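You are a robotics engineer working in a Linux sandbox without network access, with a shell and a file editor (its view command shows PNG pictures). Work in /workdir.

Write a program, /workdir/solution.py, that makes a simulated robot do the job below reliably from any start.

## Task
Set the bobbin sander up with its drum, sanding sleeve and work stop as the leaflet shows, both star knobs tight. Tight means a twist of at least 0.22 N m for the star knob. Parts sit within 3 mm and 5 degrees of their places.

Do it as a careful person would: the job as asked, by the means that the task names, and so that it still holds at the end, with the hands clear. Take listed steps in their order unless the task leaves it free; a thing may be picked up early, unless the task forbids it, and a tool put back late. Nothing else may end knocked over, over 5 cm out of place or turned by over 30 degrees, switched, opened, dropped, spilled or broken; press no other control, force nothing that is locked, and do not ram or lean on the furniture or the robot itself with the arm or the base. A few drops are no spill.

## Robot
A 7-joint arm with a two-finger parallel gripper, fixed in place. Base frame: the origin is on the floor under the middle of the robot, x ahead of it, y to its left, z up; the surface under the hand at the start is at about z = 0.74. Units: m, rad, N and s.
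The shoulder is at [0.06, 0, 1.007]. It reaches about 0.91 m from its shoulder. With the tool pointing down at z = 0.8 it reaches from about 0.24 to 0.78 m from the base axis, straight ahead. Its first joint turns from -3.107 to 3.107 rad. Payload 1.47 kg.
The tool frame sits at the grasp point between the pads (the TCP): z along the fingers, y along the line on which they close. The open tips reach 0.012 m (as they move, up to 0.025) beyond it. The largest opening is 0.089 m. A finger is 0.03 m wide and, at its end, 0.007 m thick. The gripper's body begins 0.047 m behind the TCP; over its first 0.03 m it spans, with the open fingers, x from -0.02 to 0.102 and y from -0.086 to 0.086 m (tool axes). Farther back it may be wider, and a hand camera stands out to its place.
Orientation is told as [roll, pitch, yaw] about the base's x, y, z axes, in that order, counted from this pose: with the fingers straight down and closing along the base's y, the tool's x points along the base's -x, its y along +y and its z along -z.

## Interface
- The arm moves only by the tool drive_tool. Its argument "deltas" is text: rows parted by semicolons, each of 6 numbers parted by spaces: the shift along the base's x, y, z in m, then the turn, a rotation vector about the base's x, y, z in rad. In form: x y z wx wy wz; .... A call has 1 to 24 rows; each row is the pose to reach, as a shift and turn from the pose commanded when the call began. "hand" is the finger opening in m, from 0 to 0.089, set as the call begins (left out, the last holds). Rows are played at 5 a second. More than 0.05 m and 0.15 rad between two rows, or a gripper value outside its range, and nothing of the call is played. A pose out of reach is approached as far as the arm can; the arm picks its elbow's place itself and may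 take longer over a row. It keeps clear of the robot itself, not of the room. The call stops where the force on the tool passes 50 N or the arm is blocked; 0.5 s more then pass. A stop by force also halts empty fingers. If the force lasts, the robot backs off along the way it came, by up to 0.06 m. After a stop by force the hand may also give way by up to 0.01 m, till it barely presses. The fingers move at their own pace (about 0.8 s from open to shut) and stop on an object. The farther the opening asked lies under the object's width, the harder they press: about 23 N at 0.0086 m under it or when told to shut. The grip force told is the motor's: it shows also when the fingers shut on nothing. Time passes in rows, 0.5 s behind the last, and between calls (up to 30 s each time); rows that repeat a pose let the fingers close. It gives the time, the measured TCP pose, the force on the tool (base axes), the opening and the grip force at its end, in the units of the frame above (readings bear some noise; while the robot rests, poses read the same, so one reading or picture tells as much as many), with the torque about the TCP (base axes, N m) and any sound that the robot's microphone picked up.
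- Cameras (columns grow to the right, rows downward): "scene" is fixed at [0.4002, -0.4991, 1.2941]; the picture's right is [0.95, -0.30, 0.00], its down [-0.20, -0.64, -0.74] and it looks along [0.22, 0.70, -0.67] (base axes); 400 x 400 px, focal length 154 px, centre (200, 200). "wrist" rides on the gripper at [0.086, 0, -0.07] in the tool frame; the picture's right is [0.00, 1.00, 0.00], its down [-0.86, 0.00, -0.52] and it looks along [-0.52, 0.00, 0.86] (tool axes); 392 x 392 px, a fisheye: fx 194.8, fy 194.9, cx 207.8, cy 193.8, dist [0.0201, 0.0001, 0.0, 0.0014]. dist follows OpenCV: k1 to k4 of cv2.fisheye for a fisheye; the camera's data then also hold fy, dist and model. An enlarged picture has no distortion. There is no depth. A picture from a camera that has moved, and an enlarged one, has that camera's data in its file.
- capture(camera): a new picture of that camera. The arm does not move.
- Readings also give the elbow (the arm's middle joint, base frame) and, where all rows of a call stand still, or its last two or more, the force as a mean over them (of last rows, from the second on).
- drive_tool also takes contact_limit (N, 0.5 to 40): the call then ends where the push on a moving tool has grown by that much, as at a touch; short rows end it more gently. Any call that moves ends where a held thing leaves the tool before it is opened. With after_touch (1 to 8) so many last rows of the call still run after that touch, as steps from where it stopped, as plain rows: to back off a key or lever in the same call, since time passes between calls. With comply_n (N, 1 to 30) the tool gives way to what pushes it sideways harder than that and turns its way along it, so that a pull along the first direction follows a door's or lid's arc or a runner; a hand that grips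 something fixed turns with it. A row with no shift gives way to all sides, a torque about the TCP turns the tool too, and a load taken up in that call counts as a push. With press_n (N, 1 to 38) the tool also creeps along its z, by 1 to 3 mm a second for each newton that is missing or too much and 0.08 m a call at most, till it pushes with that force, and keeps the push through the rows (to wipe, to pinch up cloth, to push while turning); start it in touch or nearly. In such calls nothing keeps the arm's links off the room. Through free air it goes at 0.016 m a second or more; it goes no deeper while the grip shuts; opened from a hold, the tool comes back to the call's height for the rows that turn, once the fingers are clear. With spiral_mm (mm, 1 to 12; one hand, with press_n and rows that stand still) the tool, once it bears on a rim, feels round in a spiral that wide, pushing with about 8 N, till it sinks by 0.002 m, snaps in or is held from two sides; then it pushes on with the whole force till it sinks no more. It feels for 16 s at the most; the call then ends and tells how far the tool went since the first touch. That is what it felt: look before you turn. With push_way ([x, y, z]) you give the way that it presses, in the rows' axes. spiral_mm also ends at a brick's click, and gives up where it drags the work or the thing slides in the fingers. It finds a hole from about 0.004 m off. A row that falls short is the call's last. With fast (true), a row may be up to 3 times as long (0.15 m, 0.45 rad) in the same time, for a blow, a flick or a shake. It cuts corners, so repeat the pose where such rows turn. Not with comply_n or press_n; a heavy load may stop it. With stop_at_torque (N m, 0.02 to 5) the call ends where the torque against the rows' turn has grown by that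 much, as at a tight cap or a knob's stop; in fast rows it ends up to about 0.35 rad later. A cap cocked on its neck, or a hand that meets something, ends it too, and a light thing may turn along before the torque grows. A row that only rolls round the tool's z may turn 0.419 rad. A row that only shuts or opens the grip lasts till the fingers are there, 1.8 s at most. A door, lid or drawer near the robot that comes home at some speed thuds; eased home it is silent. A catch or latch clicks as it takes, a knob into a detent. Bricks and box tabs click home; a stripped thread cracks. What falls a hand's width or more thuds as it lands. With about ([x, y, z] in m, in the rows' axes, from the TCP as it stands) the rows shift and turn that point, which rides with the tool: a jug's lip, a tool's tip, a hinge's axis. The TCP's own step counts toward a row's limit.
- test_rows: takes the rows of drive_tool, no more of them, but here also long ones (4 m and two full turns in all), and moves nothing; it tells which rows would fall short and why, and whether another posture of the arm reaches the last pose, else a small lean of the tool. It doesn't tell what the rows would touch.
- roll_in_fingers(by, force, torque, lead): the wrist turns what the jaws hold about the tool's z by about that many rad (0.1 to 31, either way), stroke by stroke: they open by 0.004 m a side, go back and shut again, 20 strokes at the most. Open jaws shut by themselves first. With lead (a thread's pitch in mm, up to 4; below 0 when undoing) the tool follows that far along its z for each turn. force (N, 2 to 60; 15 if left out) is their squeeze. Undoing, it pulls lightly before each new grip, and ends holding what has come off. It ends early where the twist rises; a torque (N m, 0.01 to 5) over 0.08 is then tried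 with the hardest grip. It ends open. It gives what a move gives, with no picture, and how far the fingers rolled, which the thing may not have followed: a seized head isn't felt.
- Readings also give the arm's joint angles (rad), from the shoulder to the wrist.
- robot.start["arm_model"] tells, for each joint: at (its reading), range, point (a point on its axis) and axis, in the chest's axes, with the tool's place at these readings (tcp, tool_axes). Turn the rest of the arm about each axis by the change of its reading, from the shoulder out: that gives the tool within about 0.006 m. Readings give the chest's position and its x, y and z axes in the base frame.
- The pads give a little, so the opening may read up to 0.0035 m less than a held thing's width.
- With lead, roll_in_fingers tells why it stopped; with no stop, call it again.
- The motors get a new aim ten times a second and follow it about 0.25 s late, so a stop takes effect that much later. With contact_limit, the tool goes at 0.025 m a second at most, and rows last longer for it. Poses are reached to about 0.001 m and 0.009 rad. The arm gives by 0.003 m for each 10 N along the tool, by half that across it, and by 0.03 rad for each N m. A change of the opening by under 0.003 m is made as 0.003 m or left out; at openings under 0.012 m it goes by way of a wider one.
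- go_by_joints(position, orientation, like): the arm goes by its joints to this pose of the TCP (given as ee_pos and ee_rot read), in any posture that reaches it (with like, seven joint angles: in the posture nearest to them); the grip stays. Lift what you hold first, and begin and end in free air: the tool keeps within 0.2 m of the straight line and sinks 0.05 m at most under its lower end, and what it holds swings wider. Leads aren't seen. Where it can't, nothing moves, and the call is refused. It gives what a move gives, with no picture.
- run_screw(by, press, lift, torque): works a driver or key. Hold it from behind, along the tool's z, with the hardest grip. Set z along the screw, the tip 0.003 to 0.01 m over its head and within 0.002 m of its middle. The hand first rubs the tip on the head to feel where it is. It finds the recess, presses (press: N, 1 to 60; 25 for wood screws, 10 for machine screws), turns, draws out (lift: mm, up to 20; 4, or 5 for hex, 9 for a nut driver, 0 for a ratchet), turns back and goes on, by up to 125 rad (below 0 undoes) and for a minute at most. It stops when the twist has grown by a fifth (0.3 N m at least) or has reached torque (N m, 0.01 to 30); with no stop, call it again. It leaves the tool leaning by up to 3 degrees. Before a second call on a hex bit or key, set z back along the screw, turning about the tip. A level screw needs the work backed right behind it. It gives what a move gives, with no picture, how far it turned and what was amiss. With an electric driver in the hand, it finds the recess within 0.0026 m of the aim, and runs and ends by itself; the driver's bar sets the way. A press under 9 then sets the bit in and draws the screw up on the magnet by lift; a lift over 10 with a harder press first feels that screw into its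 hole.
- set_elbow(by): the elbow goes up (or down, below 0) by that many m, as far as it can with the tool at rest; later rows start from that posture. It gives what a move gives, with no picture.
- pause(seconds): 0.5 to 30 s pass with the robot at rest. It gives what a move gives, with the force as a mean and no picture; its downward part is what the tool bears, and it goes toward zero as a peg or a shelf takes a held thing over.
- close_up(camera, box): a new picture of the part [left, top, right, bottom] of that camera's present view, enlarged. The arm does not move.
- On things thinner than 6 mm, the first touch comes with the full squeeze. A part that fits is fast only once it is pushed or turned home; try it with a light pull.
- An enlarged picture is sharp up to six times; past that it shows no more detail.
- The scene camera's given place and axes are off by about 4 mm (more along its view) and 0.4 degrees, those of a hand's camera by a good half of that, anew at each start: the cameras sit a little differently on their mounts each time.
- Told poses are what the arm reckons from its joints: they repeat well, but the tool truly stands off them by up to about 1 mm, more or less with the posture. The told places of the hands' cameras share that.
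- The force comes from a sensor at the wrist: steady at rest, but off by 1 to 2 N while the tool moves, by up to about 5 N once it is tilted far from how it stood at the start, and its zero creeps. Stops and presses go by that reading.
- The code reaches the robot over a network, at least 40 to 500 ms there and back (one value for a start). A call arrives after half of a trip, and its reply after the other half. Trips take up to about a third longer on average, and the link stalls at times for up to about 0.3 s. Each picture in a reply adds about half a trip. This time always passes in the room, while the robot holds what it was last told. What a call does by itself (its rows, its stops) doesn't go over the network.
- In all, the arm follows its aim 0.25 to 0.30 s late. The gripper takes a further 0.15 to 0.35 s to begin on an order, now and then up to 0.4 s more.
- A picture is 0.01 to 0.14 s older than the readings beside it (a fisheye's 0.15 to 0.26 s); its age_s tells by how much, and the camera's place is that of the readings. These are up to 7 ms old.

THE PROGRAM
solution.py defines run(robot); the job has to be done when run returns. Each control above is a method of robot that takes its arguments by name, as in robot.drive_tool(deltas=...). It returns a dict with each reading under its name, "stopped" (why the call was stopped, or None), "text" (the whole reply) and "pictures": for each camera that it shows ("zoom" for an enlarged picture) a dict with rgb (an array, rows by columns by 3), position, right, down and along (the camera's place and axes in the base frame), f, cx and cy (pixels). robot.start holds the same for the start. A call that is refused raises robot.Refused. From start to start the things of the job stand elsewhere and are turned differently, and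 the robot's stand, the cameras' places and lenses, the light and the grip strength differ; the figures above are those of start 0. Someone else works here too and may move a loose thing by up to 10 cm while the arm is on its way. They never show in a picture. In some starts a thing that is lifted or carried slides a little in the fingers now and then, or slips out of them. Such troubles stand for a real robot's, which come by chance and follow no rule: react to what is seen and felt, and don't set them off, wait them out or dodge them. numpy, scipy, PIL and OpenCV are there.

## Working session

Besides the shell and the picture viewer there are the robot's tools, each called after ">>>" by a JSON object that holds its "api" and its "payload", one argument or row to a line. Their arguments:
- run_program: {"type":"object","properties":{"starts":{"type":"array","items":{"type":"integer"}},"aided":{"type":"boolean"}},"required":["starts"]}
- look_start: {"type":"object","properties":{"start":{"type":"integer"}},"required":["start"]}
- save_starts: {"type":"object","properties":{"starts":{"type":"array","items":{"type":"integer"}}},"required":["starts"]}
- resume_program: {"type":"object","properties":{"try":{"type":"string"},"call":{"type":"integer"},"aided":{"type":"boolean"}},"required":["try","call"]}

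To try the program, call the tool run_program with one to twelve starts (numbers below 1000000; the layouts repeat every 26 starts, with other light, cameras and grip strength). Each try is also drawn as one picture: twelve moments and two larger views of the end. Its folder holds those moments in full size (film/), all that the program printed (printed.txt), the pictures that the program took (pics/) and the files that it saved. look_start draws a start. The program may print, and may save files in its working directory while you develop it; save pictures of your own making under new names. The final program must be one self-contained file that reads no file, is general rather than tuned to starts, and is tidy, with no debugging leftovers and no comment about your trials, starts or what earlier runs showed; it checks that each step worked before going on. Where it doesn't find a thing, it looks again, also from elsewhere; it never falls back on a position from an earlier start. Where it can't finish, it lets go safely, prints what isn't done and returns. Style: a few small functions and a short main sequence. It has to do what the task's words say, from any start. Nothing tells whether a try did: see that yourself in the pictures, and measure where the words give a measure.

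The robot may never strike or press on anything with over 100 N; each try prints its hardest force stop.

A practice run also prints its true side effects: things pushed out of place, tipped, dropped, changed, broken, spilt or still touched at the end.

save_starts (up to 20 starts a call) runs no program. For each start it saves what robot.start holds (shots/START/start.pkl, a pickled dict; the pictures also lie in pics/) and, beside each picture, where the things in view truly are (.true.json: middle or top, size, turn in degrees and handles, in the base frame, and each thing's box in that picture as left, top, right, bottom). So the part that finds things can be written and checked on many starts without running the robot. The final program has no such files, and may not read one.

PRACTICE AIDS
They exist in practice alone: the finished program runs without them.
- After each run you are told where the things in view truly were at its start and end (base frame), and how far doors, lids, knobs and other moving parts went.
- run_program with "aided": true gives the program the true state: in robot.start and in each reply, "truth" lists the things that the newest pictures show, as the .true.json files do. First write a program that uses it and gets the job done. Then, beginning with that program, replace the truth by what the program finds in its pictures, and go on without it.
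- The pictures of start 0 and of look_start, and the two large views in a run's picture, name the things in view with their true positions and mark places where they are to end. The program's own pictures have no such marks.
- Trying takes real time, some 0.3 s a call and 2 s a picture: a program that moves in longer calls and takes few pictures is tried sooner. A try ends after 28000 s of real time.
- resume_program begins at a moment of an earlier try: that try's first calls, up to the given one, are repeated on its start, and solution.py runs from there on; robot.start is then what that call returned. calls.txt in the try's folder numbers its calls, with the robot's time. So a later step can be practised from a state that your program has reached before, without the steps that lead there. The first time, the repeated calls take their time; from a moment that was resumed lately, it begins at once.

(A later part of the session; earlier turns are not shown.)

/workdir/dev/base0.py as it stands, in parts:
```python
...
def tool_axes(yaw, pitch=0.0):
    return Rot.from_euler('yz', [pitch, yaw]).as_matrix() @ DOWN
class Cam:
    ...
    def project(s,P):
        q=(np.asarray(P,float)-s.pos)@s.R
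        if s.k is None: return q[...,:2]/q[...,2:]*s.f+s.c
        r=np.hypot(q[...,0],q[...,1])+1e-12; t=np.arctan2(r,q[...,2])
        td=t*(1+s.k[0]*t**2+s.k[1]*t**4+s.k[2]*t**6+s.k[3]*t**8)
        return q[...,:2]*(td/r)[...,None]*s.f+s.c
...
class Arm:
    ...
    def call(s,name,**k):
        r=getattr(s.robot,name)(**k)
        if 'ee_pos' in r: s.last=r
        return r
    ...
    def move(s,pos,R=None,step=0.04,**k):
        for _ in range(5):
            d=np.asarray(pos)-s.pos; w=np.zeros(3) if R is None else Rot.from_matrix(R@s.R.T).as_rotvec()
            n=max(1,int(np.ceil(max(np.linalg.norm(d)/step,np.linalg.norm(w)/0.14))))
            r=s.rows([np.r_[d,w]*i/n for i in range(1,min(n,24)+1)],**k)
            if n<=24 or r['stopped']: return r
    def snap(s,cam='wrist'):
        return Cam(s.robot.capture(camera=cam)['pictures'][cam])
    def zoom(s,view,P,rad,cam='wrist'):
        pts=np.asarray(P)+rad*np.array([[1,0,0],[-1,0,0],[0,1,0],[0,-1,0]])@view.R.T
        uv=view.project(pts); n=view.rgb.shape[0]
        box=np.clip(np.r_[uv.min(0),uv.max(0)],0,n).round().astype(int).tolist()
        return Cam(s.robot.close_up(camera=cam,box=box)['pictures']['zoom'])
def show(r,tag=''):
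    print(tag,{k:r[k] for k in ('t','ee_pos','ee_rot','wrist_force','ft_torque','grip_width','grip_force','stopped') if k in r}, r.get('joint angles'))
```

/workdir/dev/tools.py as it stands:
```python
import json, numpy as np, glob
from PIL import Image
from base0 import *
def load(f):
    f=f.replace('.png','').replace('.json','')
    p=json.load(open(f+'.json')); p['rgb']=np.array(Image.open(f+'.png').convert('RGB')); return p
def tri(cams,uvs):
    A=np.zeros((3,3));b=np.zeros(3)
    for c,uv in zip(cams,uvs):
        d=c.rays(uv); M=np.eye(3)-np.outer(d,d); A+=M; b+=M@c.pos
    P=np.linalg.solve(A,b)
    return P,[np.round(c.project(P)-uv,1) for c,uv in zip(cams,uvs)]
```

```bash
cd /workdir/dev; cat > ex2.py <<'E'
def run(robot):
    import time
    a=Arm(robot)
    sc=Cam(robot.start['pictures']['scene'])
    az=0.5
    P=[0.06+0.42*np.cos(az),0.42*np.sin(az),1.05]
    r=a.call('go_by_joints',position=P,orientation=[0,0,az+np.pi-2*np.pi],like=[az,-0.3,0,1.5,0,1.6,0]); print(r['text'])
    for i in range(3):
        r=a.call('pause',seconds=0.5); show(r)
    v=a.snap()
    r=a.move(a.pos+[0.05,-0.15,-0.05],tool_axes(az+np.pi-0.6)); show(r)
    for i in range(2):
        c=a.snap(); print(c.pos,c.R[:,2])
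    for i in range(2):
        r=a.call('pause',seconds=0.5); show(r)
    # side views
    T=np.array([0.38,0.30,0.93])
    d=T+[0,0,0.06]-sc.pos; d/=np.linalg.norm(d); print(d)
    h=np.cross(d,[0,0,1]); h/=np.linalg.norm(h); z=np.cross(d,h)
    if z[2]>0: z=-z
    for y in (d,h,-h):
        R=np.array([np.cross(y,z),y,z]).T
        for hand in (0.089,0.05,0.017) if y is not d else (0.089,0.017):
            r=a.move(T,R,hand=hand); r=a.move(T,R); show(r)
            a.zoom(sc,a.pos-0.09*z,0.15,'scene'); 
            a.zoom(sc,a.pos-0.02*z,0.07,'scene')
    print(robot.test_rows(deltas='0.4 0 0 0 0 0'))
E
cat base0.py ex2.py > ../solution.py
```

```text
(no output)
```

>>> {"api": "run_program", "payload": {
  "starts": [11]
}}

```text
start 11: the program ran to its end; ended at 38 s after 43 calls; force stops 0; side effects: none; picture: runs/005_start11/film.png
truly, at the start (base frame, m): drum washer middle [0.583, 0.538, 0.765], turned -113.0 degrees; throat ring middle [0.654, 0.459, 0.766], turned -113.0 degrees; rubber drum middle [0.716, -0.052, 0.785], turned 76.0 degrees; sanding sleeve middle [0.6, -0.26, 0.785], turned 13.0 degrees; drum washer middle [0.548, 0.457, 0.765], turned -113.0 degrees; work stop middle [0.423, -0.166, 0.751], turned -138.0 degrees; star knob middle [0.546, 0.036, 0.753], turned 161.0 degrees; star knob middle [0.325, 0.036, 0.753], turned -75.0 degrees
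truly, at the end (base frame, m): drum washer middle [0.583, 0.538, 0.765], turned -113.0 degrees; throat ring middle [0.654, 0.459, 0.766], turned -113.0 degrees; drum washer middle [0.548, 0.457, 0.765], turned -113.0 degrees; work stop middle [0.423, -0.166, 0.751], turned -138.0 degrees; star knob middle [0.325, 0.036, 0.753], turned -75.0 degrees; parts board middle [0.615, 0.476, 0.753], turned -113.0 degrees
 -0.035, 1.183, 0.253]
[ 0.6707883  -0.40643321 -0.62036691]
 {'t': 14.2, 'ee_pos': [0.3799, 0.3002, 0.9297], 'ee_rot': [-0.669, 0.005, -2.117], 'wrist_force': [0.1, -0.2, 0.0], 'ft_torque': [0.02, 0.03, -0.02], 'grip_width': 0.0887, 'grip_force': 0.0, 'stopped': None} [0.499, 0.187, -0.033, 1.981, 0.572, 1.398, -0.785]
 {'t': 16.5, 'ee_pos': [0.3801, 0.3002, 0.9306], 'ee_rot': [-0.668, 0.005, -2.117], 'wrist_force': [0.1, -0.3, -0.6], 'ft_torque': [0.06, 0.07, -0.02], 'grip_width': 0.0173, 'grip_force': 0.0, 'stopped': None} [0.499, 0.185, -0.033, 1.981, 0.571, 1.4, -0.784]
 {'t': 20.6, 'ee_pos': [0.3796, 0.2997, 0.9296], 'ee_rot': [-0.005, -0.667, 2.604], 'wrist_force': [-0.1, -0.6, -0.1], 'ft_torque': [0.08, 0.02, -0.06], 'grip_width': 0.0884, 'grip_force': 0.0, 'stopped': None} [0.571, 0.188, -0.108, 1.977, 0.578, 1.407, 0.775]
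 {'t': 22.9, 'ee_pos': [0.3797, 0.2999, 0.9301], 'ee_rot': [0.002, -0.667, 2.596], 'wrist_force': [0.0, -0.5, 0.1], 'ft_torque': [0.06, 0.0, -0.03], 'grip_width': 0.0503, 'grip_force': 0.1, 'stopped': None} [0.572, 0.19, -0.108, 1.976, 0.578, 1.408, 0.784]
 {'t': 25.2, 'ee_pos': [0.3795, 0.3001, 0.9296], 'ee_rot': [0.002, -0.667, 2.595], 'wrist_force': [0.0, -0.2, -0.4], 'ft_torque': [0.04, 0.05, -0.02], 'grip_width': 0.0163, 'grip_force': 0.0, 'stopped': None} [0.571, 0.188, -0.108, 1.977, 0.578, 1.407, 0.784]
 {'t': 32.9, 'ee_pos': [0.3787, 0.2995, 0.9293], 'ee_rot': [0.244, 0.632, -0.131], 'wrist_force': [-0.1, -0.3, 0.0], 'ft_torque': [0.04, -0.01, -0.03], 'grip_width': 0.0887, 'grip_force': 0.0, 'stopped': None} [1.496, 1.534, -1.957, 1.859, 1.576, 2.59, 3.061]
 {'t': 35.2, 'ee_pos': [0.3787, 0.2996, 0.9291], 'ee_rot': [0.246, 0.634, -0.129], 'wrist_force': [-0.1, -0.5, 0.0], 'ft_torque': [0.05, -0.01, -0.05], 'grip_width': 0.0496, 'grip_force': 0.1, 'stopped': None} [1.496, 1.532, -1.955, 1.859, 1.576, 2.59, 3.061]
 {'t': 37.6, 'ee_pos': [0.3787, 0.2996, 0.9291], 'ee_rot': [0.246, 0.634, -0.129], 'wrist_force': [0.0, -0.3, -0.1], 'ft_torque': [0.02, 0.01, -0.02], 'grip_width': 0.0167, 'grip_force': 0.1, 'stopped': None} [1.496, 1.532, -1.955, 1.859, 1.576, 2.59, 3.061]
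{'stopped': None, 'text': 'would fall short: row 1 (row 1: joint 7 at its end (1 is at the shoulder); short by 0.388 m and 0.0 rad; no clear posture reaches the last pose from here)', 'would fall short': 'row 1 (row 1: joint 7 at its end (1 is at the shoulder); short by 0.388 m and 0.0 rad; no clear posture reaches the last pose from here)', 'pictures': {}}
```

```bash
cd /workdir; head -30 runs/005_start11/printed.txt | cut -c1-260; cat > /tmp/grid.py <<'E'
import sys; sys.path.insert(0,'/workdir/dev')
from tools import *
from PIL import ImageDraw
import glob
fs=sorted(glob.glob('/workdir/runs/005_start11/pics/*zoom.png'))
print(fs)
T=np.array([0.38,0.30,0.93]); sc=Cam(load(fs[0]))
d=T+[0,0,0.06]-sc.pos; d/=np.linalg.norm(d); h=np.cross(d,[0,0,1]); h/=np.linalg.norm(h); z=np.cross(d,h)
if z[2]>0: z=-z
M=Image.new('RGB',(1950,1300))
for k,(i,y) in enumerate([(0,d),(1,d),(3,d),(4,h),(7,h),(9,h)]):
    c=Cam(load(fs[i])); im=Image.fromarray(c.rgb).resize((650,650),Image.LANCZOS); D=ImageDraw.Draw(im); s=650/400
    a=np.cross(y,z) if y is d else y
    st=0.02 if i in(0,4) else 0.01
    for u in np.arange(-0.14,0.141,st):
        for v in np.arange(-0.26,0.061,st):
            p=c.project(T+u*a+v*z)*s; col=(255,0,0) if abs(u)<1e-6 or abs(v)<1e-6 else (0,200,255)
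            D.ellipse([p[0]-1.3,p[1]-1.3,p[0]+1.3,p[1]+1.3],fill=col)
    M.paste(im,(k%3*650,k//3*650))
M.save('/tmp/a.png')
E
python3 /tmp/grid.py >/dev/null
```

```text
t: 3.5
ee_pos: [0.4289, 0.2013, 1.0498]
ee_rot: [-0.002, -0.003, -2.642]
wrist_force: [0.1, -0.4, -0.2]
ft_torque: [0.05, 0.01, 0.0]
grip_width: 0.0887
grip_force: 0.0
joint angles: [0.508, -0.197, -0.007, 2.012, 0.0, 1.33, 0.002]
elbow: [0.0548, -0.0029, 1.3049]
chest position: [-0.0001, -0.0002, 1.007]
chest axes: [[1.0, 0.0, 0.0], [0.0, 1.0, 0.0], [0.0, 0.0, 1.0]]
 {'t': 4.6, 'ee_pos': [0.4288, 0.2013, 1.05], 'ee_rot': [-0.002, -0.002, -2.641], 'wrist_force': [0.1, -0.4, -0.2], 'ft_torque': [0.05, 0.01, -0.01], 'grip_width': 0.0887, 'grip_force': 0.1, 'stopped': None} [0.508, -0.199, -0.009, 2.012, 0.0, 1.33, 0.0]
 {'t': 5.6, 'ee_pos': [0.4288, 0.2013, 1.0499], 'ee_rot': [-0.002, -0.002, -2.641], 'wrist_force': [0.2, -0.5, -0.2], 'ft_torque': [0.07, 0.02, 0.0], 'grip_width': 0.0887, 'grip_force': 0.1, 'stopped': None} [0.508, -0.199, -0.009, 2.012, 0.0, 1.33, 0.0]
 {'t': 6.7, 'ee_pos': [0.4288, 0.2013, 1.0499], 'ee_rot': [-0.002, -0.002, -2.641], 'wrist_force': [0.1, -0.5, -0.2], 'ft_torque': [0.06, 0.01, 0.0], 'grip_width': 0.0887, 'grip_force': 0.0, 'stopped': None} [0.508, -0.199, -0.009, 2.012, 0.0, 1.33, 0.0]
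 {'t': 8.4, 'ee_pos': [0.4787, 0.0512, 0.9995], 'ee_rot': [0.002, 0.0, 3.039], 'wrist_force': [0.4, -0.3, -0.4], 'ft_torque': [0.03, 0.07, -0.02], 'grip_width': 0.0887, 'grip_force': 0.0, 'stopped': None} [0.297, -0.182, -0.162, 2.138, -0.033, 1.183, 0.251]
[0.5637 0.0423 1.0689] [-0.5158  0.0529 -0.855 ]
[0.5636 0.0424 1.069 ] [-0.5153  0.0523 -0.8553]
 {'t': 9.7, 'ee_pos': [0.4785, 0.0516, 0.9995], 'ee_rot': [0.002, 0.0, 3.041], 'wrist_force': [0.6, -0.5, -0.2], 'ft_torque': [0.07, 0.09, -0.02], 'grip_width': 0.0887, 'grip_force': 0.1, 'stopped': None} [0.297, -0.182, -0.161, 2.14, -0.035, 1.183, 0.251]
 {'t': 10.8, 'ee_pos': [0.4785, 0.0516, 0.9995], 'ee_rot': [0.002, 0.0, 3.041], 'wrist_force': [0.4, -0.4, -0.1], 'ft_torque': [0.06, 0.06, -0.02], 'grip_width': 0.0887, 'grip_force': 0.0, 'stopped': None} [0.297, -0.182, -0.161, 2.14, -0.035, 1.183, 0.253]
[ 0.6707883  -0.40643321 -0.62036691]
 {'t': 14.2, 'ee_pos': [0.3799, 0.3002, 0.9297], 'ee_rot': [-0.669, 0.005, -2.117], 'wrist_force': [0.1, -0.2, 0.0], 'ft_torque': [0.02, 0.03, -0.02], 'grip_width': 0.0887, 'grip_force': 0.0, 'stopped': None} [0.499, 0.187, -0.033, 1.981, 0.572, 1.398, -0.785]
 {'t': 16.5, 'ee_pos': [0.3801, 0.3002, 0.9306], 'ee_rot': [-0.668, 0.005, -2.117], 'wrist_force': [0.1, -0.3, -0.6], 'ft_torque': [0.06, 0.07, -0.02], 'grip_width': 0.0173, 'grip_force': 0.0, 'stopped': None} [0.499, 0.185, -0.033, 1.981, 0.571, 1.4, -0.784]
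 {'t': 20.6, 'ee_pos': [0.3796, 0.2997, 0.9296], 'ee_rot': [-0.005, -0.667, 2.604], 'wrist_force': [-0.1, -0.6, -0.1], 'ft_torque': [0.08, 0.02, -0.06], 'grip_width': 0.0884, 'grip_force': 0.0, 'stopped': None} [0.571, 0.188, -0.108, 1.977, 0.578, 1.407, 0.775
 {'t': 22.9, 'ee_pos': [0.3797, 0.2999, 0.9301], 'ee_rot': [0.002, -0.667, 2.596], 'wrist_force': [0.0, -0.5, 0.1], 'ft_torque': [0.06, 0.0, -0.03], 'grip_width': 0.0503, 'grip_force': 0.1, 'stopped': None} [0.572, 0.19, -0.108, 1.976, 0.578, 1.408, 0.784]
 {'t': 25.2, 'ee_pos': [0.3795, 0.3001, 0.9296], 'ee_rot': [0.002, -0.667, 2.595], 'wrist_force': [0.0, -0.2, -0.4], 'ft_torque': [0.04, 0.05, -0.02], 'grip_width': 0.0163, 'grip_force': 0.0, 'stopped': None} [0.571, 0.188, -0.108, 1.977, 0.578, 1.407, 0.784]
 {'t': 32.9, 'ee_pos': [0.3787, 0.2995, 0.9293], 'ee_rot': [0.244, 0.632, -0.131], 'wrist_force': [-0.1, -0.3, 0.0], 'ft_torque': [0.04, -0.01, -0.03], 'grip_width': 0.0887, 'grip_force': 0.0, 'stopped': None} [1.496, 1.534, -1.957, 1.859, 1.576, 2.59, 3.061]
 {'t': 35.2, 'ee_pos': [0.3787, 0.2996, 0.9291], 'ee_rot': [0.246, 0.634, -0.129], 'wrist_force': [-0.1, -0.5, 0.0], 'ft_torque': [0.05, -0.01, -0.05], 'grip_width': 0.0496, 'grip_force': 0.1, 'stopped': None} [1.496, 1.532, -1.955, 1.859, 1.576, 2.59, 3.061]
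 {'t': 37.6, 'ee_pos': [0.3787, 0.2996, 0.9291], 'ee_rot': [0.246, 0.634, -0.129], 'wrist_force': [0.0, -0.3, -0.1], 'ft_torque': [0.02, 0.01, -0.02], 'grip_width': 0.0167, 'grip_force': 0.1, 'stopped': None} [1.496, 1.532, -1.955, 1.859, 1.576, 2.59, 3.061]
{'stopped': None, 'text': 'would fall short: row 1 (row 1: joint 7 at its end (1 is at the shoulder); short by 0.388 m and 0.0 rad; no clear posture reaches the last pose from here)', 'would fall short': 'row 1 (row 1: joint 7 at its end (1 is at the shoulder)
```

View /tmp/a.png

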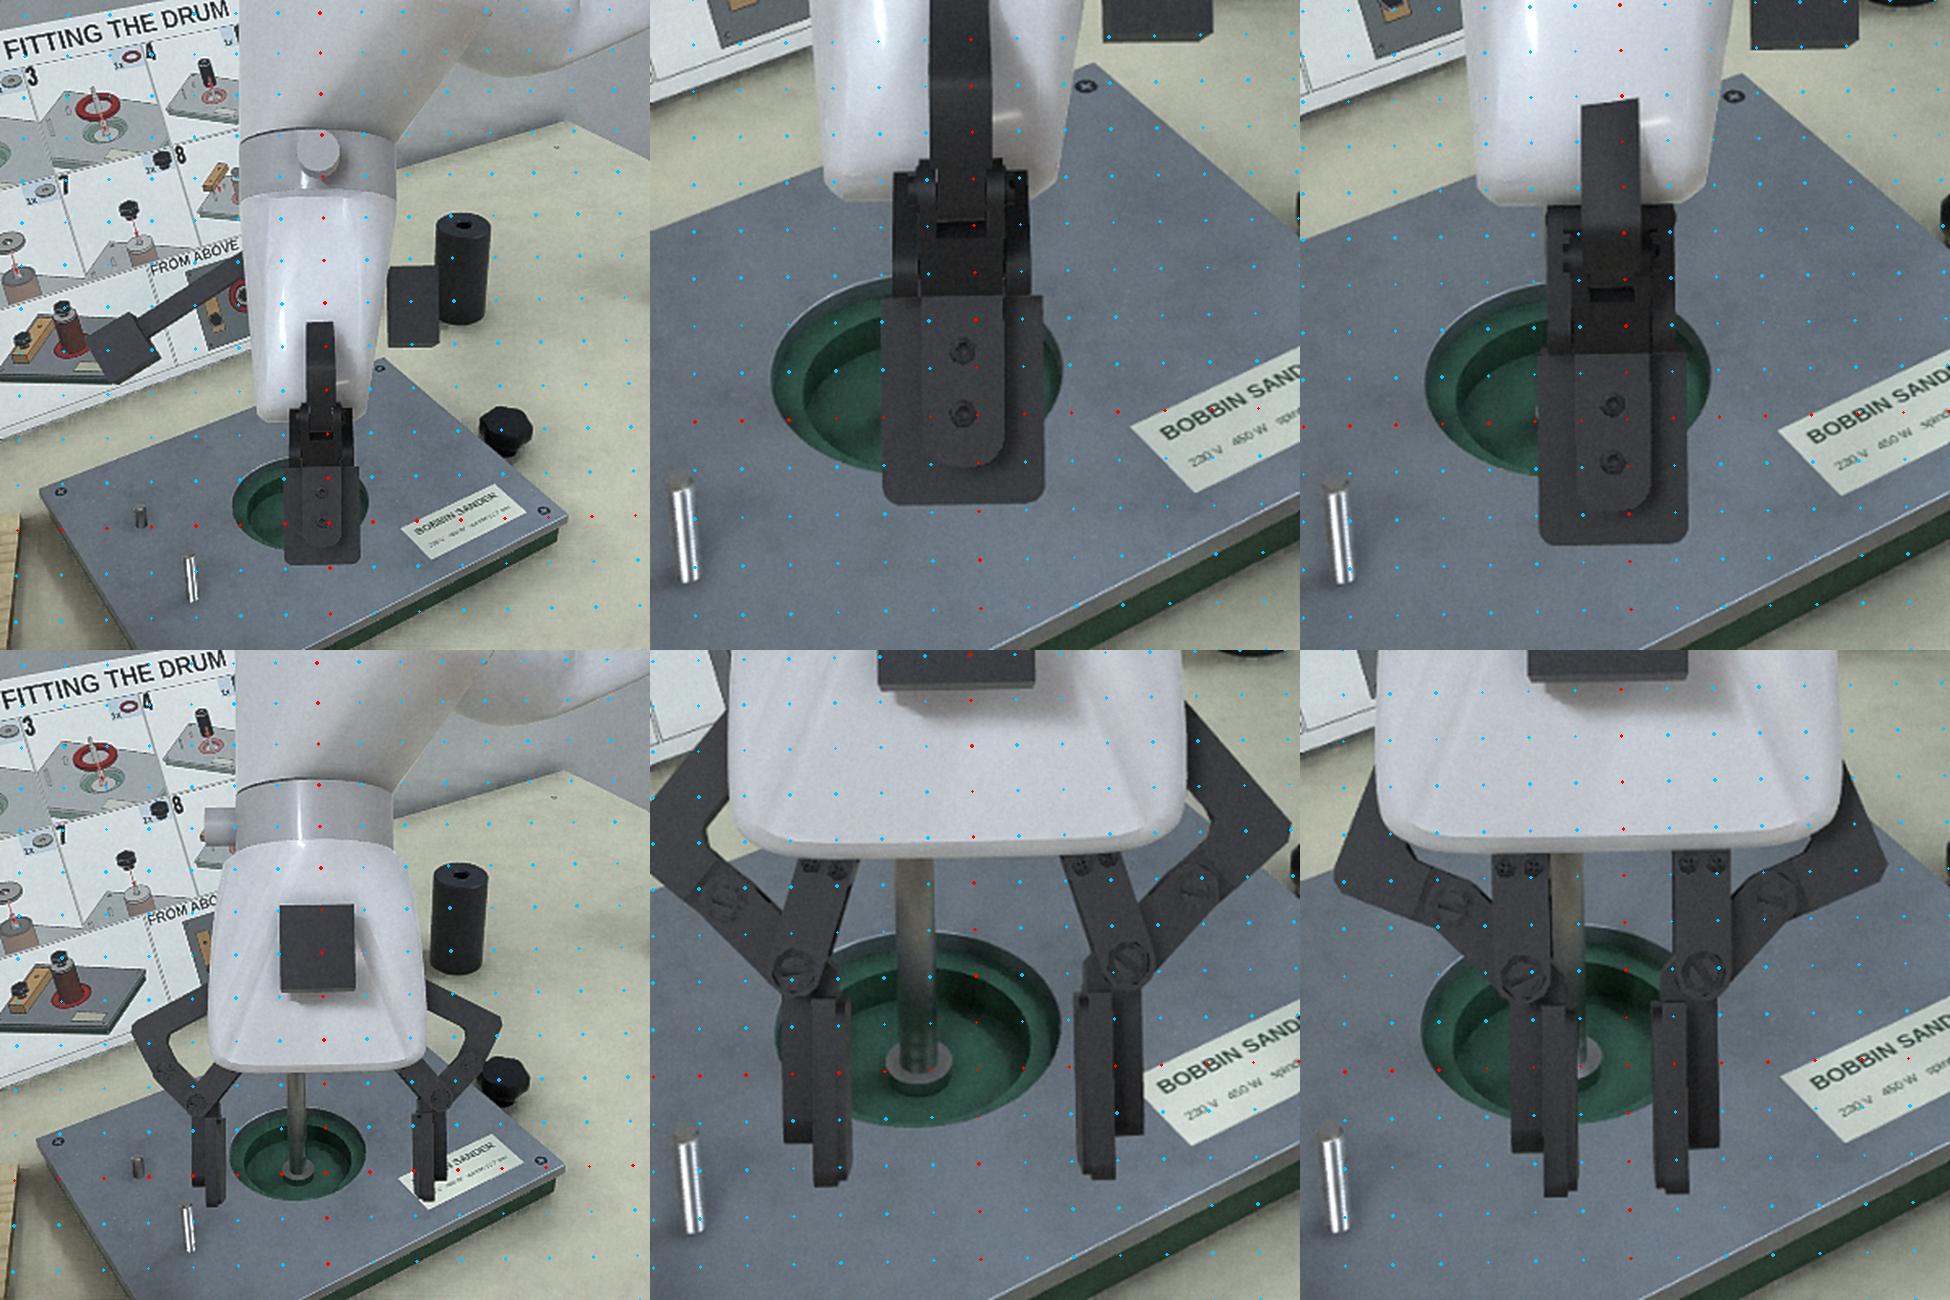

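```bash
cd /workdir/dev; cat > /tmp/col.py <<'E'
import sys; sys.path.insert(0,'/workdir/dev')
from tools import *
import pickle
np.set_printoptions(precision=2,suppress=True,linewidth=200)
def samp(c,P):
    uv=c.project(P); return cv2.remap(c.rgb.astype(np.float32),(uv[...,0]-.5).astype(np.float32).reshape(1,-1),(uv[...,1]-.5).astype(np.float32).reshape(1,-1),cv2.INTER_LINEAR)[0]
for n in (0,2,9,15,22,35,41,47):
    c=Cam(load('../runs/004_start11/pics/%03d_wrist'%n))
    print(n,[samp(c,np.array(p)+np.random.randn(50,3)*[.004,.004,0]).mean(0).round() for p in ([0.42,0.1,.74],[0.42,-0.02,.74],[0.52,0.13,.765])])
for s in range(20):
    d=pickle.load(open(f'../shots/{s}/start.pkl','rb')); c=Cam(d['pictures']['wrist'])
    T=json.load(open(f'../shots/{s}/pics/000_wrist.true.json'))['things']
    g=np.stack(np.meshgrid(np.arange(0,0.8,.01),np.arange(-.4,.7,.01)),-1).reshape(-1,2); r=np.hypot(g[:,0]-.06,g[:,1]); g=g[(r>.3)&(r<.7)]
    v=samp(c,np.c_[g,np.full(len(g),.74)]); v=v[v.sum(1)>200]; t=np.median(v,0)
    out={}
    for th in T:
        p=np.array(th['centre']); 
        if 'ring' in th['name']: p=p+[0.038,0,0.004]
        if 'washer' in th['name']: p=p+[0.016,0,0.003]
        if 'board' in th['name']: continue
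        if 'stop' in th['name']: p=p+[0,0,.011]
        out[th['name'].split()[-1]]=np.median(samp(c,p+np.random.randn(30,3)*.003),0)/t
    print(s,t.round(),' '.join(f'{k}{v}' for k,v in sorted(out.items())))
E
python3 /tmp/col.py
```

```text
0 [array([194., 182., 157.], dtype=float32), array([211., 197., 171.], dtype=float32), array([115., 115., 119.], dtype=float32)]
2 [array([188., 176., 154.], dtype=float32), array([203., 190., 165.], dtype=float32), array([134., 137., 143.], dtype=float32)]
9 [array([204., 191., 165.], dtype=float32), array([237., 223., 194.], dtype=float32), array([130., 130., 135.], dtype=float32)]
15 [array([194., 182., 159.], dtype=float32), array([214., 200., 173.], dtype=float32), array([149., 152., 159.], dtype=float32)]
22 [array([200., 188., 162.], dtype=float32), array([217., 203., 176.], dtype=float32), array([41., 38., 35.], dtype=float32)]
35 [array([190., 178., 154.], dtype=float32), array([207., 194., 168.], dtype=float32), array([27., 25., 24.], dtype=float32)]
41 [array([191., 179., 153.], dtype=float32), array([160., 146., 121.], dtype=float32), array([117., 116., 118.], dtype=float32)]
47 [array([138., 126., 105.], dtype=float32), array([210., 196., 171.], dtype=float32), array([91., 89., 89.], dtype=float32)]
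0 [169. 158. 144.] drum[0.24 0.25 0.3 ] knob[0.18 0.2  0.26] ring[0.91 0.52 0.52] sleeve[0.5  0.34 0.28] stop[1.16 1.01 0.87] washer[0.59 0.58 0.62]
1 [167. 175. 164.] drum[0.17 0.18 0.21] knob[0.11 0.13 0.15] ring[0.95 0.33 0.35] sleeve[0.32 0.21 0.17] stop[1.04 0.87 0.72] washer[0.59 0.6  0.66]
2 [159. 153. 131.] drum[0. 0. 0.] knob[0.21 0.22 0.26] ring[0.92 0.36 0.37] sleeve[0.36 0.23 0.18] stop[1.09 0.92 0.77] washer[0.61 0.63 0.72]
3 [182. 173. 148.] drum[0.2  0.2  0.22] knob[0.15 0.14 0.15] ring[0.93 0.39 0.41] sleeve[0.47 0.31 0.26] stop[1.05 0.89 0.75] washer[0.57 0.58 0.65]
4 [205. 200. 173.] drum[0.23 0.24 0.27] knob[0.14 0.14 0.15] ring[0.88 0.35 0.35] sleeve[0.48 0.33 0.27] stop[1.08 0.92 0.79] washer[0.6  0.6  0.65]
5 [171. 174. 155.] drum[0.21 0.21 0.22] knob[0.19 0.2  0.23] ring[0.95 0.54 0.53] sleeve[0.46 0.3  0.25] stop[1.03 0.86 0.73] washer[0.63 0.63 0.66]
6 [185. 170. 150.] drum[0.26 0.29 0.32] knob[0.21 0.24 0.31] ring[0. 0. 0.] sleeve[0.51 0.37 0.33] stop[1.11 1.   0.83] washer[0.59 0.63 0.66]
7 [167. 160. 144.] drum[0.18 0.19 0.2 ] knob[0.3  0.33 0.41] ring[0.22 0.23 0.24] sleeve[0.43 0.29 0.24] stop[1.13 0.94 0.8 ] washer[0.58 0.57 0.62]
8 [210. 200. 180.] drum[0.26 0.27 0.31] knob[0.18 0.19 0.2 ] ring[0.83 0.4  0.39] sleeve[0.51 0.37 0.33] stop[1.11 0.96 0.81] washer[0.61 0.61 0.65]
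9 [181. 172. 155.] drum[0.34 0.38 0.46] knob[0.17 0.19 0.23] ring[0.96 0.35 0.37] sleeve[0.53 0.37 0.32] stop[1.14 0.98 0.82] washer[0.56 0.56 0.61]
10 [163. 153. 133.] drum[0.25 0.25 0.27] knob[0.16 0.16 0.16] ring[0.93 0.39 0.39] sleeve[0.5  0.34 0.27] stop[1.11 0.95 0.78] washer[0.63 0.64 0.7 ]
11 [193. 179. 156.] drum[0.25 0.25 0.28] knob[0.31 0.34 0.41] ring[0.86 0.36 0.35] sleeve[0.38 0.25 0.2 ] stop[1.14 0.96 0.81] washer[0.57 0.57 0.61]
12 [143. 141. 124.] drum[0.23 0.23 0.28] knob[0.17 0.17 0.22] ring[1.   0.82 0.82] sleeve[0.47 0.32 0.27] stop[1.13 0.95 0.82] washer[0.76 0.71 0.69]
13 [191. 181. 152.] drum[0.25 0.25 0.28] knob[0.19 0.2  0.26] ring[0.86 0.42 0.41] sleeve[0.06 0.02 0.01] stop[1.13 0.95 0.8 ] washer[0.61 0.6  0.62]
14 [164. 159. 140.] drum[0.32 0.36 0.44] knob[0.35 0.41 0.5 ] ring[0.91 0.4  0.4 ] sleeve[0.54 0.38 0.32] stop[1.13 0.98 0.81] washer[0.62 0.63 0.68]
15 [196. 187. 170.] drum[0.22 0.21 0.24] knob[0.22 0.22 0.24] ring[0.9  0.36 0.39] sleeve[0.23 0.23 0.25] stop[1.05 0.9  0.78] washer[0.64 0.66 0.76]
16 [192. 189. 173.] drum[0.23 0.24 0.26] knob[0.22 0.2  0.22] ring[0.89 0.56 0.55] sleeve[0.25 0.25 0.25] stop[1.11 0.93 0.78] washer[0.59 0.57 0.59]
17 [173. 164. 137.] drum[0.09 0.09 0.09] knob[0.48 0.55 0.69] ring[0.93 0.36 0.38] sleeve[0.46 0.32 0.26] stop[1.17 1.   0.86] washer[0.6  0.62 0.68]
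18 [183. 181. 161.] drum[0.3  0.34 0.41] knob[0.21 0.23 0.28] ring[0.88 0.39 0.39] sleeve[0.55 0.39 0.33] stop[1.16 1.   0.85] washer[0.64 0.65 0.69]
19 [177. 163. 146.] drum[0.34 0.4  0.49] knob[0.2  0.22 0.27] ring[0. 0. 0.] sleeve[0.52 0.38 0.35] stop[1.18 1.06 0.93] washer[0.64 0.68 0.72]
```

```bash
cd /workdir/dev; cat > a_core.py <<'E'
"""Sets up the bobbin sander in the leaflet's order, guided by the wrist camera and the force sensor."""
import time

import cv2
import numpy as np
from scipy.optimize import least_squares
from scipy.spatial.transform import Rotation

TABLE_Z = 0.74
SHOULDER = np.array([0.06, 0.0, 1.007])
DOWN = np.diag([-1.0, 1.0, -1.0])
UP = np.array([0.0, 0.0, 1.0])
OPEN = 0.089


class Trouble(Exception):
    """A step did not work out."""


# ---------------------------------------------------------------- geometry

def frame(position=(0, 0, 0), turn=(0, 0, 0)):
    """A pose as a 4 x 4 matrix, from a position and a rotation vector or matrix."""
    pose = np.eye(4)
    pose[:3, :3] = turn if np.ndim(turn) == 2 else Rotation.from_rotvec(turn).as_matrix()
    pose[:3, 3] = position
    return pose


def apply(pose, points):
    return np.asarray(points, float) @ pose[:3, :3].T + pose[:3, 3]


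def inverse(pose):
    return np.linalg.inv(pose)


def shifted(pose, shift):
    return frame(shift) @ pose


def raised(pose, height):
    return shifted(pose, height * UP)


def turn_between(start, goal):
    return Rotation.from_matrix(goal[:3, :3] @ start[:3, :3].T).as_rotvec()


def wrap(angle):
    return (angle + np.pi) % (2 * np.pi) - np.pi


def heading(pose):
    """The direction of a pose's x axis, told by its y axis so that it also holds for a leaning hand."""
    return np.arctan2(-pose[0, 1], pose[1, 1])


def bearing(point):
    return np.arctan2(point[1] - SHOULDER[1], point[0] - SHOULDER[0])


def polar(radius, angle, z=0.0):
    return np.array([radius * np.cos(angle), radius * np.sin(angle), z])


def hand_pose(position, facing, lean=0.0):
    """The tool pointing down with its camera on the side `facing`; the fingers lean to that side."""
    return frame(position, Rotation.from_euler("yz", [lean, facing + np.pi]).as_matrix() @ DOWN)


def facing_of(pose):
    return wrap(heading(pose) + np.pi)


def circle(radius, z=0.0, count=48):
    angles = np.linspace(0, 2 * np.pi, count, endpoint=False)
    return np.c_[radius * np.cos(angles), radius * np.sin(angles), np.full(count, z)]


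def grid(*axes):
    return np.stack(np.meshgrid(*axes, indexing="ij"), -1).reshape(-1, len(axes))


# ---------------------------------------------------------------- pictures

class View:
    """A picture with its camera; `mount` corrects the told place of the camera."""

    def __init__(self, picture, mount=np.eye(4)):
        self.rgb = picture["rgb"].astype(np.float32)
        axes = np.array([picture["right"], picture["down"], picture["along"]]).T
        self.told = frame(picture["position"], Rotation.from_matrix(axes).as_matrix())
        self.pose = self.told @ mount
        self.focal = np.array([picture["f"], picture.get("fy", picture["f"])])
        self.centre = np.array([picture["cx"], picture["cy"]])
        self.dist = picture["dist"] if picture.get("model") == "fisheye" else None

    @property
    def eye(self):
        return self.pose[:3, 3]

    def project(self, points):
        local = (np.asarray(points, float) - self.eye) @ self.pose[:3, :3]
        if self.dist is None:
            return local[..., :2] / np.maximum(local[..., 2:], 1e-4) * self.focal + self.centre
        across = np.hypot(local[..., 0], local[..., 1]) + 1e-12
        angle = np.arctan2(across, local[..., 2])
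        bent = angle * np.polyval([*self.dist[::-1], 1], angle ** 2)
        return local[..., :2] * (bent / across)[..., None] * self.focal + self.centre

    def sample(self, image, points, outside=0.0):
        """The values of an image of this view at points of the room."""
        pixels = (self.project(points) - 0.5).astype(np.float32)
        flat = np.zeros((-(-pixels.size // 8192) * 4096, 2), np.float32)
        flat[:pixels.size // 2] = pixels.reshape(-1, 2)
        values = cv2.remap(image, flat.reshape(-1, 4096, 2), None, cv2.INTER_LINEAR,
                           borderValue=(outside,) * 4)
        return values.reshape(len(flat), -1)[:pixels.size // 2].reshape(pixels.shape[:-1] + image.shape[2:])


# ---------------------------------------------------------------- the arm

class Arm:
    """The robot's controls in terms of poses, with the newest readings."""

    def __init__(self, robot):
        self.robot = robot
        self.reading = robot.start
        self.mount = np.eye(4)

    @property
    def pose(self):
        turn = Rotation.from_euler("xyz", self.reading["ee_rot"]).as_matrix()
        return frame(self.reading["ee_pos"], turn @ DOWN)

    @property
    def position(self):
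        return np.array(self.reading["ee_pos"])

    @property
    def width(self):
        return self.reading["grip_width"]

    @property
    def force(self):
        return np.array(self.reading["wrist_force"])

    def call(self, control, **arguments):
        self.reading = getattr(self.robot, control)(**arguments)
        return self.reading["stopped"]

    def drive(self, rows, **options):
        text = "; ".join(" ".join(f"{value:.5f}" for value in row) for row in rows)
        return self.call("drive_tool", deltas=text, **options)

    def move(self, goal, step=0.035, **options):
        """Goes straight to a pose; tells why it stopped short, or None."""
        for _ in range(12):
            way = np.r_[goal[:3, 3] - self.position, turn_between(self.pose, goal)]
            count = int(max(np.linalg.norm(way[:3]) / step, np.linalg.norm(way[3:]) / 0.14)) + 1
            stopped = self.drive([way * (row + 1) / count for row in range(min(count, 24))], **options)
            if stopped or count <= 24:
                break
        return stopped

    def rest(self):
        self.call("pause", seconds=0.5)

    def look(self):
        time.sleep(0.4)
        self.wide = View(self.robot.capture(camera="wrist")["pictures"]["wrist"], self.mount)
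        return self.wide

    def zoom(self, points):
        """An enlarged picture of what the last look showed around these points."""
        pixels = self.wide.project(points)
        box = np.clip(np.r_[pixels.min(0) - 4, pixels.max(0) + 4], 0, len(self.wide.rgb))
        picture = self.robot.close_up(camera="wrist", box=[int(round(edge)) for edge in box])
        return View(picture["pictures"]["zoom"], self.mount)


E
cat > b_sander.py <<'E'
# ---------------------------------------------------------------- colours

def table_colour(view):
    """The usual colour of the table top in this view: the most common one within the arm's reach."""
    spots = np.array([SHOULDER * (1, 1, 0) + polar(radius, angle, TABLE_Z)
                      for radius, angle in grid(np.arange(0.3, 0.75, 0.015), np.arange(-0.7, 1.4, 0.03))])
    colours = view.sample(view.rgb, spots)
    colours = colours[colours.min(1) > 70]
    tint = np.log(colours[:, ::2] / colours[:, 1:2])
    votes = [np.sum(np.abs(tint - one).max(1) < 0.025) for one in tint[::8]]
    return np.median(colours[np.abs(tint - tint[::8][np.argmax(votes)]).max(1) < 0.035], axis=0)


def ramp(value, off, on):
    return np.clip((value - off) / (on - off), 0, 1)


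def colour_map(view, table, colour):
    """How much each pixel looks like this colour, from 0 to 1, judged against the table's colour."""
    logs = np.log(cv2.GaussianBlur(view.rgb, (0, 0), 0.6) / table + 0.03).astype(np.float32)
    light, red, blue = np.exp(logs[..., 1]), logs[..., 0] - logs[..., 1], logs[..., 2] - logs[..., 1]
    if colour == "green":
        return ramp(red, -0.18, -0.3)
    if colour == "plate":
        return ramp(blue - red, 0.1, 0.18) * ramp(light, 0.25, 0.35) * ramp(red, -0.3, -0.2)
    if colour == "red":
        return ramp(red, 0.4, 0.6) * ramp(blue, -0.14, -0.06)
    if colour == "brown":
        return ramp(red - blue, 0.16, 0.3) * ramp(light, 0.6, 0.48) * ramp(red, 0.7, 0.55)
    if colour == "wood":
        return ramp(red - blue, 0.14, 0.26) * ramp(light, 0.36, 0.5) * ramp(red, 0.42, 0.32)
    if colour == "black":
        return ramp(light - 1.2 * np.clip(blue, 0, 0.2), 0.42, 0.3) * ramp(np.abs(red + 0.03), 0.24, 0.16)
    if colour == "steel":
        return ramp(blue - red, -0.02, 0.04) * ramp(light, 0.25, 0.35) * ramp(red, -0.25, -0.15)
    if colour == "paper":
        return ramp(blue - red, 0.04, 0.1) * ramp(light, 0.7, 0.9)


# ---------------------------------------------------------------- the sander
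# Its frame lies on the spindle's axis in the top of the plate, x to the back and y toward the stud.

PLATE_HEIGHT = 0.025
PLATE_HALF = np.array([0.11, 0.145])
SCREWS = grid([-0.098, 0.098], [-0.133, 0.133], [0.0])
LABEL = grid(np.linspace(-0.085, -0.06, 4), np.linspace(-0.115, -0.055, 6), [0.0])


def spot_sander(view, table):
    """The rough pose of the sander from its green well, grey plate and label; None if not in view."""
    green, plate = colour_map(view, table, "green"), colour_map(view, table, "plate")
    spots = grid(np.arange(-0.1, 0.9, 0.004), np.arange(-0.6, 0.8, 0.004), [TABLE_Z + PLATE_HEIGHT])
    well = np.r_[circle(0.02, count=8), circle(0.04, count=16)]
    score = (view.sample(green, spots[:, None] + well).mean(1)
             * view.sample(plate, spots[:, None] + circle(0.055, count=16)).mean(1))
    if score.max() < 0.3:
        return None
    centre = spots[score > 0.9 * score.max()].mean(0)
    rim = np.r_[grid([-1, 1], np.linspace(-1, 1, 15), [0]), grid(np.linspace(-1, 1, 11), [-1, 1], [0])]

    def match(pose):
        inner, outer = (view.sample(plate, apply(pose, rim * np.r_[PLATE_HALF + gap, 0])).mean()
                        for gap in (-0.005, 0.008))
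        return inner - outer - 0.3 * view.sample(plate, apply(pose, LABEL)).mean()

    return max((frame(centre, yaw * UP) for yaw in np.arange(-np.pi, np.pi, 0.015)), key=match)


def find_screws(view, sander, reach=0.006):
    """The corner screws that the view shows near their expected places, as (screw, ray in camera axes)."""
    cell = 0.0004
    steps = np.arange(-17, 18) * cell
    disc = ramp(np.hypot(*np.meshgrid(steps, steps)), 0.0036, 0.0048).astype(np.float32)
    half = 17 + int(reach / cell)
    steps = np.arange(-half, half + 1) * cell
    found = []
    for screw in SCREWS:
        patch = view.sample(view.rgb, apply(sander, screw + grid(steps, steps, [0.0]))).mean(1)
        score = cv2.matchTemplate(patch.reshape(len(steps), -1), disc, cv2.TM_CCOEFF_NORMED)
        i, j = np.unravel_index(score.argmax(), score.shape)
        if score[i, j] > 0.72 and 0 < min(i, j) and max(i, j) < len(score) - 1:
            peak = np.array([i + summit(*score[i - 1:i + 2, j]), j + summit(*score[i, j - 1:j + 2])])
            spot = apply(sander, screw + np.r_[(peak - len(score) // 2) * cell, 0])
            found.append((screw, apply(inverse(view.pose), spot)))
    return found


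def summit(before, peak, after):
    """Where a parabola through three equally spaced values peaks, counted from the middle one."""
    return 0.5 * (before - after) / np.minimum(before - 2 * peak + after, -1e-9)


def screw_misses(camera, sander, screws):
    """By how many millimetres the camera's rays pass the screws."""
    misses = []
    for screw, ray in screws:
        local = apply(inverse(camera) @ sander, screw)
        misses.extend(1000 * np.cross(local, ray / np.linalg.norm(ray)))
    return misses


def nudged(pose, change):
    """A pose shifted and turned about its own origin by six numbers in the room's axes."""
    return frame(pose[:3, 3] + change[:3], Rotation.from_rotvec(change[3:]).as_matrix() @ pose[:3, :3])


def calibrate(views, sander):
    """Fits the camera's mount and the sander's pose to the screws in several views."""
    mount, rough = np.eye(4), sander
    for reach in (0.012, 0.004):
        for view in views:
            view.pose = view.told @ mount
        sightings = [(view, find_screws(view, sander, reach)) for view in views]
        if sum(len(screws) >= 2 for _, screws in sightings) < 3:
            raise Trouble("the sander's screws are not seen")

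        def unpack(x):
            return frame(x[:3], x[3:6]), nudged(rough, np.r_[x[6:9], 0, 0, x[9]])

        def misses(x):
            seen = [screw_misses(view.told @ unpack(x)[0], unpack(x)[1], screws) for view, screws in sightings]
            return np.r_[np.concatenate(seen) / 0.2, x[:3] / 0.003, x[3:6] / 0.008, x[8] / 0.001]

        fit = least_squares(misses, np.zeros(10), x_scale=0.001, loss="soft_l1")
        mount, sander = unpack(fit.x)
    calibrate.fit = fit
    return mount, sander


E
cat > ex3.py <<'E'
def show(r,tag=''):
    print(tag,r['t'],r['ee_pos'],r['ee_rot'],'F',r['wrist_force'],'T',r['ft_torque'],'w',r['grip_width'],r['grip_force'],r['stopped'])
def run(robot):
    import pickle
    np.set_printoptions(precision=4,suppress=True,linewidth=200)
    a=Arm(robot); log=[]
    truth={}
    def note(r):
        for t in r.get('truth',[]): truth[(t['name'],tuple(t['centre']))]=t
    note(robot.start)
    az=0.35
    P=SHOULDER*(1,1,0)+polar(0.42,az,1.10)
    T=hand_pose(P,az,-0.0)
    T=hand_pose(P,az,0.3); print(T)
    a.call('go_by_joints',position=P.tolist(),orientation=Rotation.from_matrix(T[:3,:3]@DOWN).as_euler('xyz').tolist(),like=[az,-0.3,0,1.5,0,1.6,0])
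    show(a.reading); print(a.reading['joint angles'])
    v=a.look(); table=table_colour(v); S=spot_sander(v,table); print(table,S[:3,3],heading(S))
    views=[]; az=bearing(S[:3,3])
    for f in (0,1.0,2.0,0,-1.0,-2.0):
        a.move(hand_pose(S[:3,3]+[0,0,0.19],az+f))
        if f==0 and views: continue
        views.append(a.look())
    a.mount,S=calibrate(views,S)
    print('cal',calibrate.fit.x,len(calibrate.fit.fun),np.std(calibrate.fit.fun)); print('S',S[:3,3],heading(S),bearing(S[:3,3]))
    a.move(hand_pose(S[:3,3]+[0,0,0.19],az))
    for off in (-0.3,0.27):
        p=apply(S,[0,off,0]); az=bearing(p)
        a.move(hand_pose(SHOULDER*(1,1,0)+polar(0.48,az,1.05),az,0.3)); a.look(); a.rest(); note(a.reading)
    pickle.dump(dict(S=S,mount=a.mount,table=table,truth=list(truth.values())),open('data.pkl','wb'))
E
cat a_core.py b_sander.py ex3.py > ../solution.py
cat > /tmp/t1.py <<'E'
import pickle,sys
exec(open('/workdir/solution.py').read())
np.set_printoptions(precision=3,suppress=True,linewidth=200)
print(hand_pose([0,0,0],0,0.3))
for s in range(20):
    d=pickle.load(open(f'/workdir/shots/{s}/start.pkl','rb')); v=View(d['pictures']['wrist'])
    t0=time.time(); t=table_colour(v); S=spot_sander(v,t)
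    print(s,t,None if S is None else (S[:3,3],round(heading(S),2),round(bearing(S[:3,3]),2),len(find_screws(v,S,0.012))),round(time.time()-t0,2))
E
python3 /tmp/t1.py
```

```text
[[ 0.955 -0.     0.296  0.   ]
 [-0.    -1.    -0.     0.   ]
 [ 0.296  0.    -0.955  0.   ]
 [ 0.     0.     0.     1.   ]]
0 [178.635 172.031 155.19 ] (array([0.551, 0.107, 0.765]), np.float64(-0.01), np.float64(0.21), 4) 0.6
1 [174.312 182.629 169.452] (array([0.495, 0.434, 0.765]), np.float64(0.79), np.float64(0.78), 4) 0.39
2 [166.691 159.375 134.615] (array([0.611, 0.01 , 0.765]), np.float64(-3.14), np.float64(0.02), 2) 0.4
3 [190.43  179.768 153.164] (array([0.607, 0.006, 0.765]), np.float64(0.01), np.float64(0.01), 4) 0.4
4 [213.026 209.188 183.129] (array([ 0.555, -0.043,  0.765]), np.float64(-0.01), np.float64(-0.09), 4) 0.38
5 [178.924 179.186 156.69 ] (array([0.598, 0.059, 0.765]), np.float64(0.01), np.float64(0.11), 4) 0.52
6 [196.918 195.875 172.748] (array([0.491, 0.433, 0.765]), np.float64(0.77), np.float64(0.79), 4) 0.38
7 [170.562 162.994 146.107] (array([0.552, 0.109, 0.765]), np.float64(-0.01), np.float64(0.22), 4) 0.39
8 [218.25  212.105 187.883] (array([ 0.612, -0.058,  0.765]), np.float64(-3.13), np.float64(-0.11), 0) 0.38
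9 [192.758 185.156 166.375] (array([0.555, 0.114, 0.765]), np.float64(-0.01), np.float64(0.23), 3) 0.38
10 [171.888 164.339 143.311] (array([0.384, 0.538, 0.765]), np.float64(0.79), np.float64(1.03), 2) 0.36
11 [196.974 183.14  158.249] (array([0.554, 0.208, 0.765]), np.float64(-0.01), np.float64(0.4), 3) 0.38
12 [149.156 146.669 130.218] (array([0.598, 0.054, 0.765]), np.float64(0.01), np.float64(0.1), 3) 0.39
13 [199.816 189.    159.781] (array([0.55 , 0.11 , 0.765]), np.float64(-0.01), np.float64(0.22), 4) 0.37
14 [172.809 173.    149.019] (array([0.602, 0.01 , 0.765]), np.float64(-0.01), np.float64(0.02), 3) 0.37
15 [209.877 202.929 187.593] (array([0.455, 0.541, 0.765]), np.float64(0.77), np.float64(0.94), 4) 0.37
16 [198.688 194.438 173.689] (array([0.602, 0.11 , 0.765]), np.float64(-0.01), np.float64(0.2), 4) 0.54
17 [190.238 185.859 158.094] (array([0.452, 0.468, 0.765]), np.float64(0.79), np.float64(0.87), 4) 0.46
18 [193.041 193.625 172.389] (array([0.606, 0.059, 0.765]), np.float64(-3.13), np.float64(0.11), 2) 0.37
19 [194.141 191.844 175.489] (array([0.454, 0.47 , 0.765]), np.float64(0.79), np.float64(0.87), 4) 0.37
```

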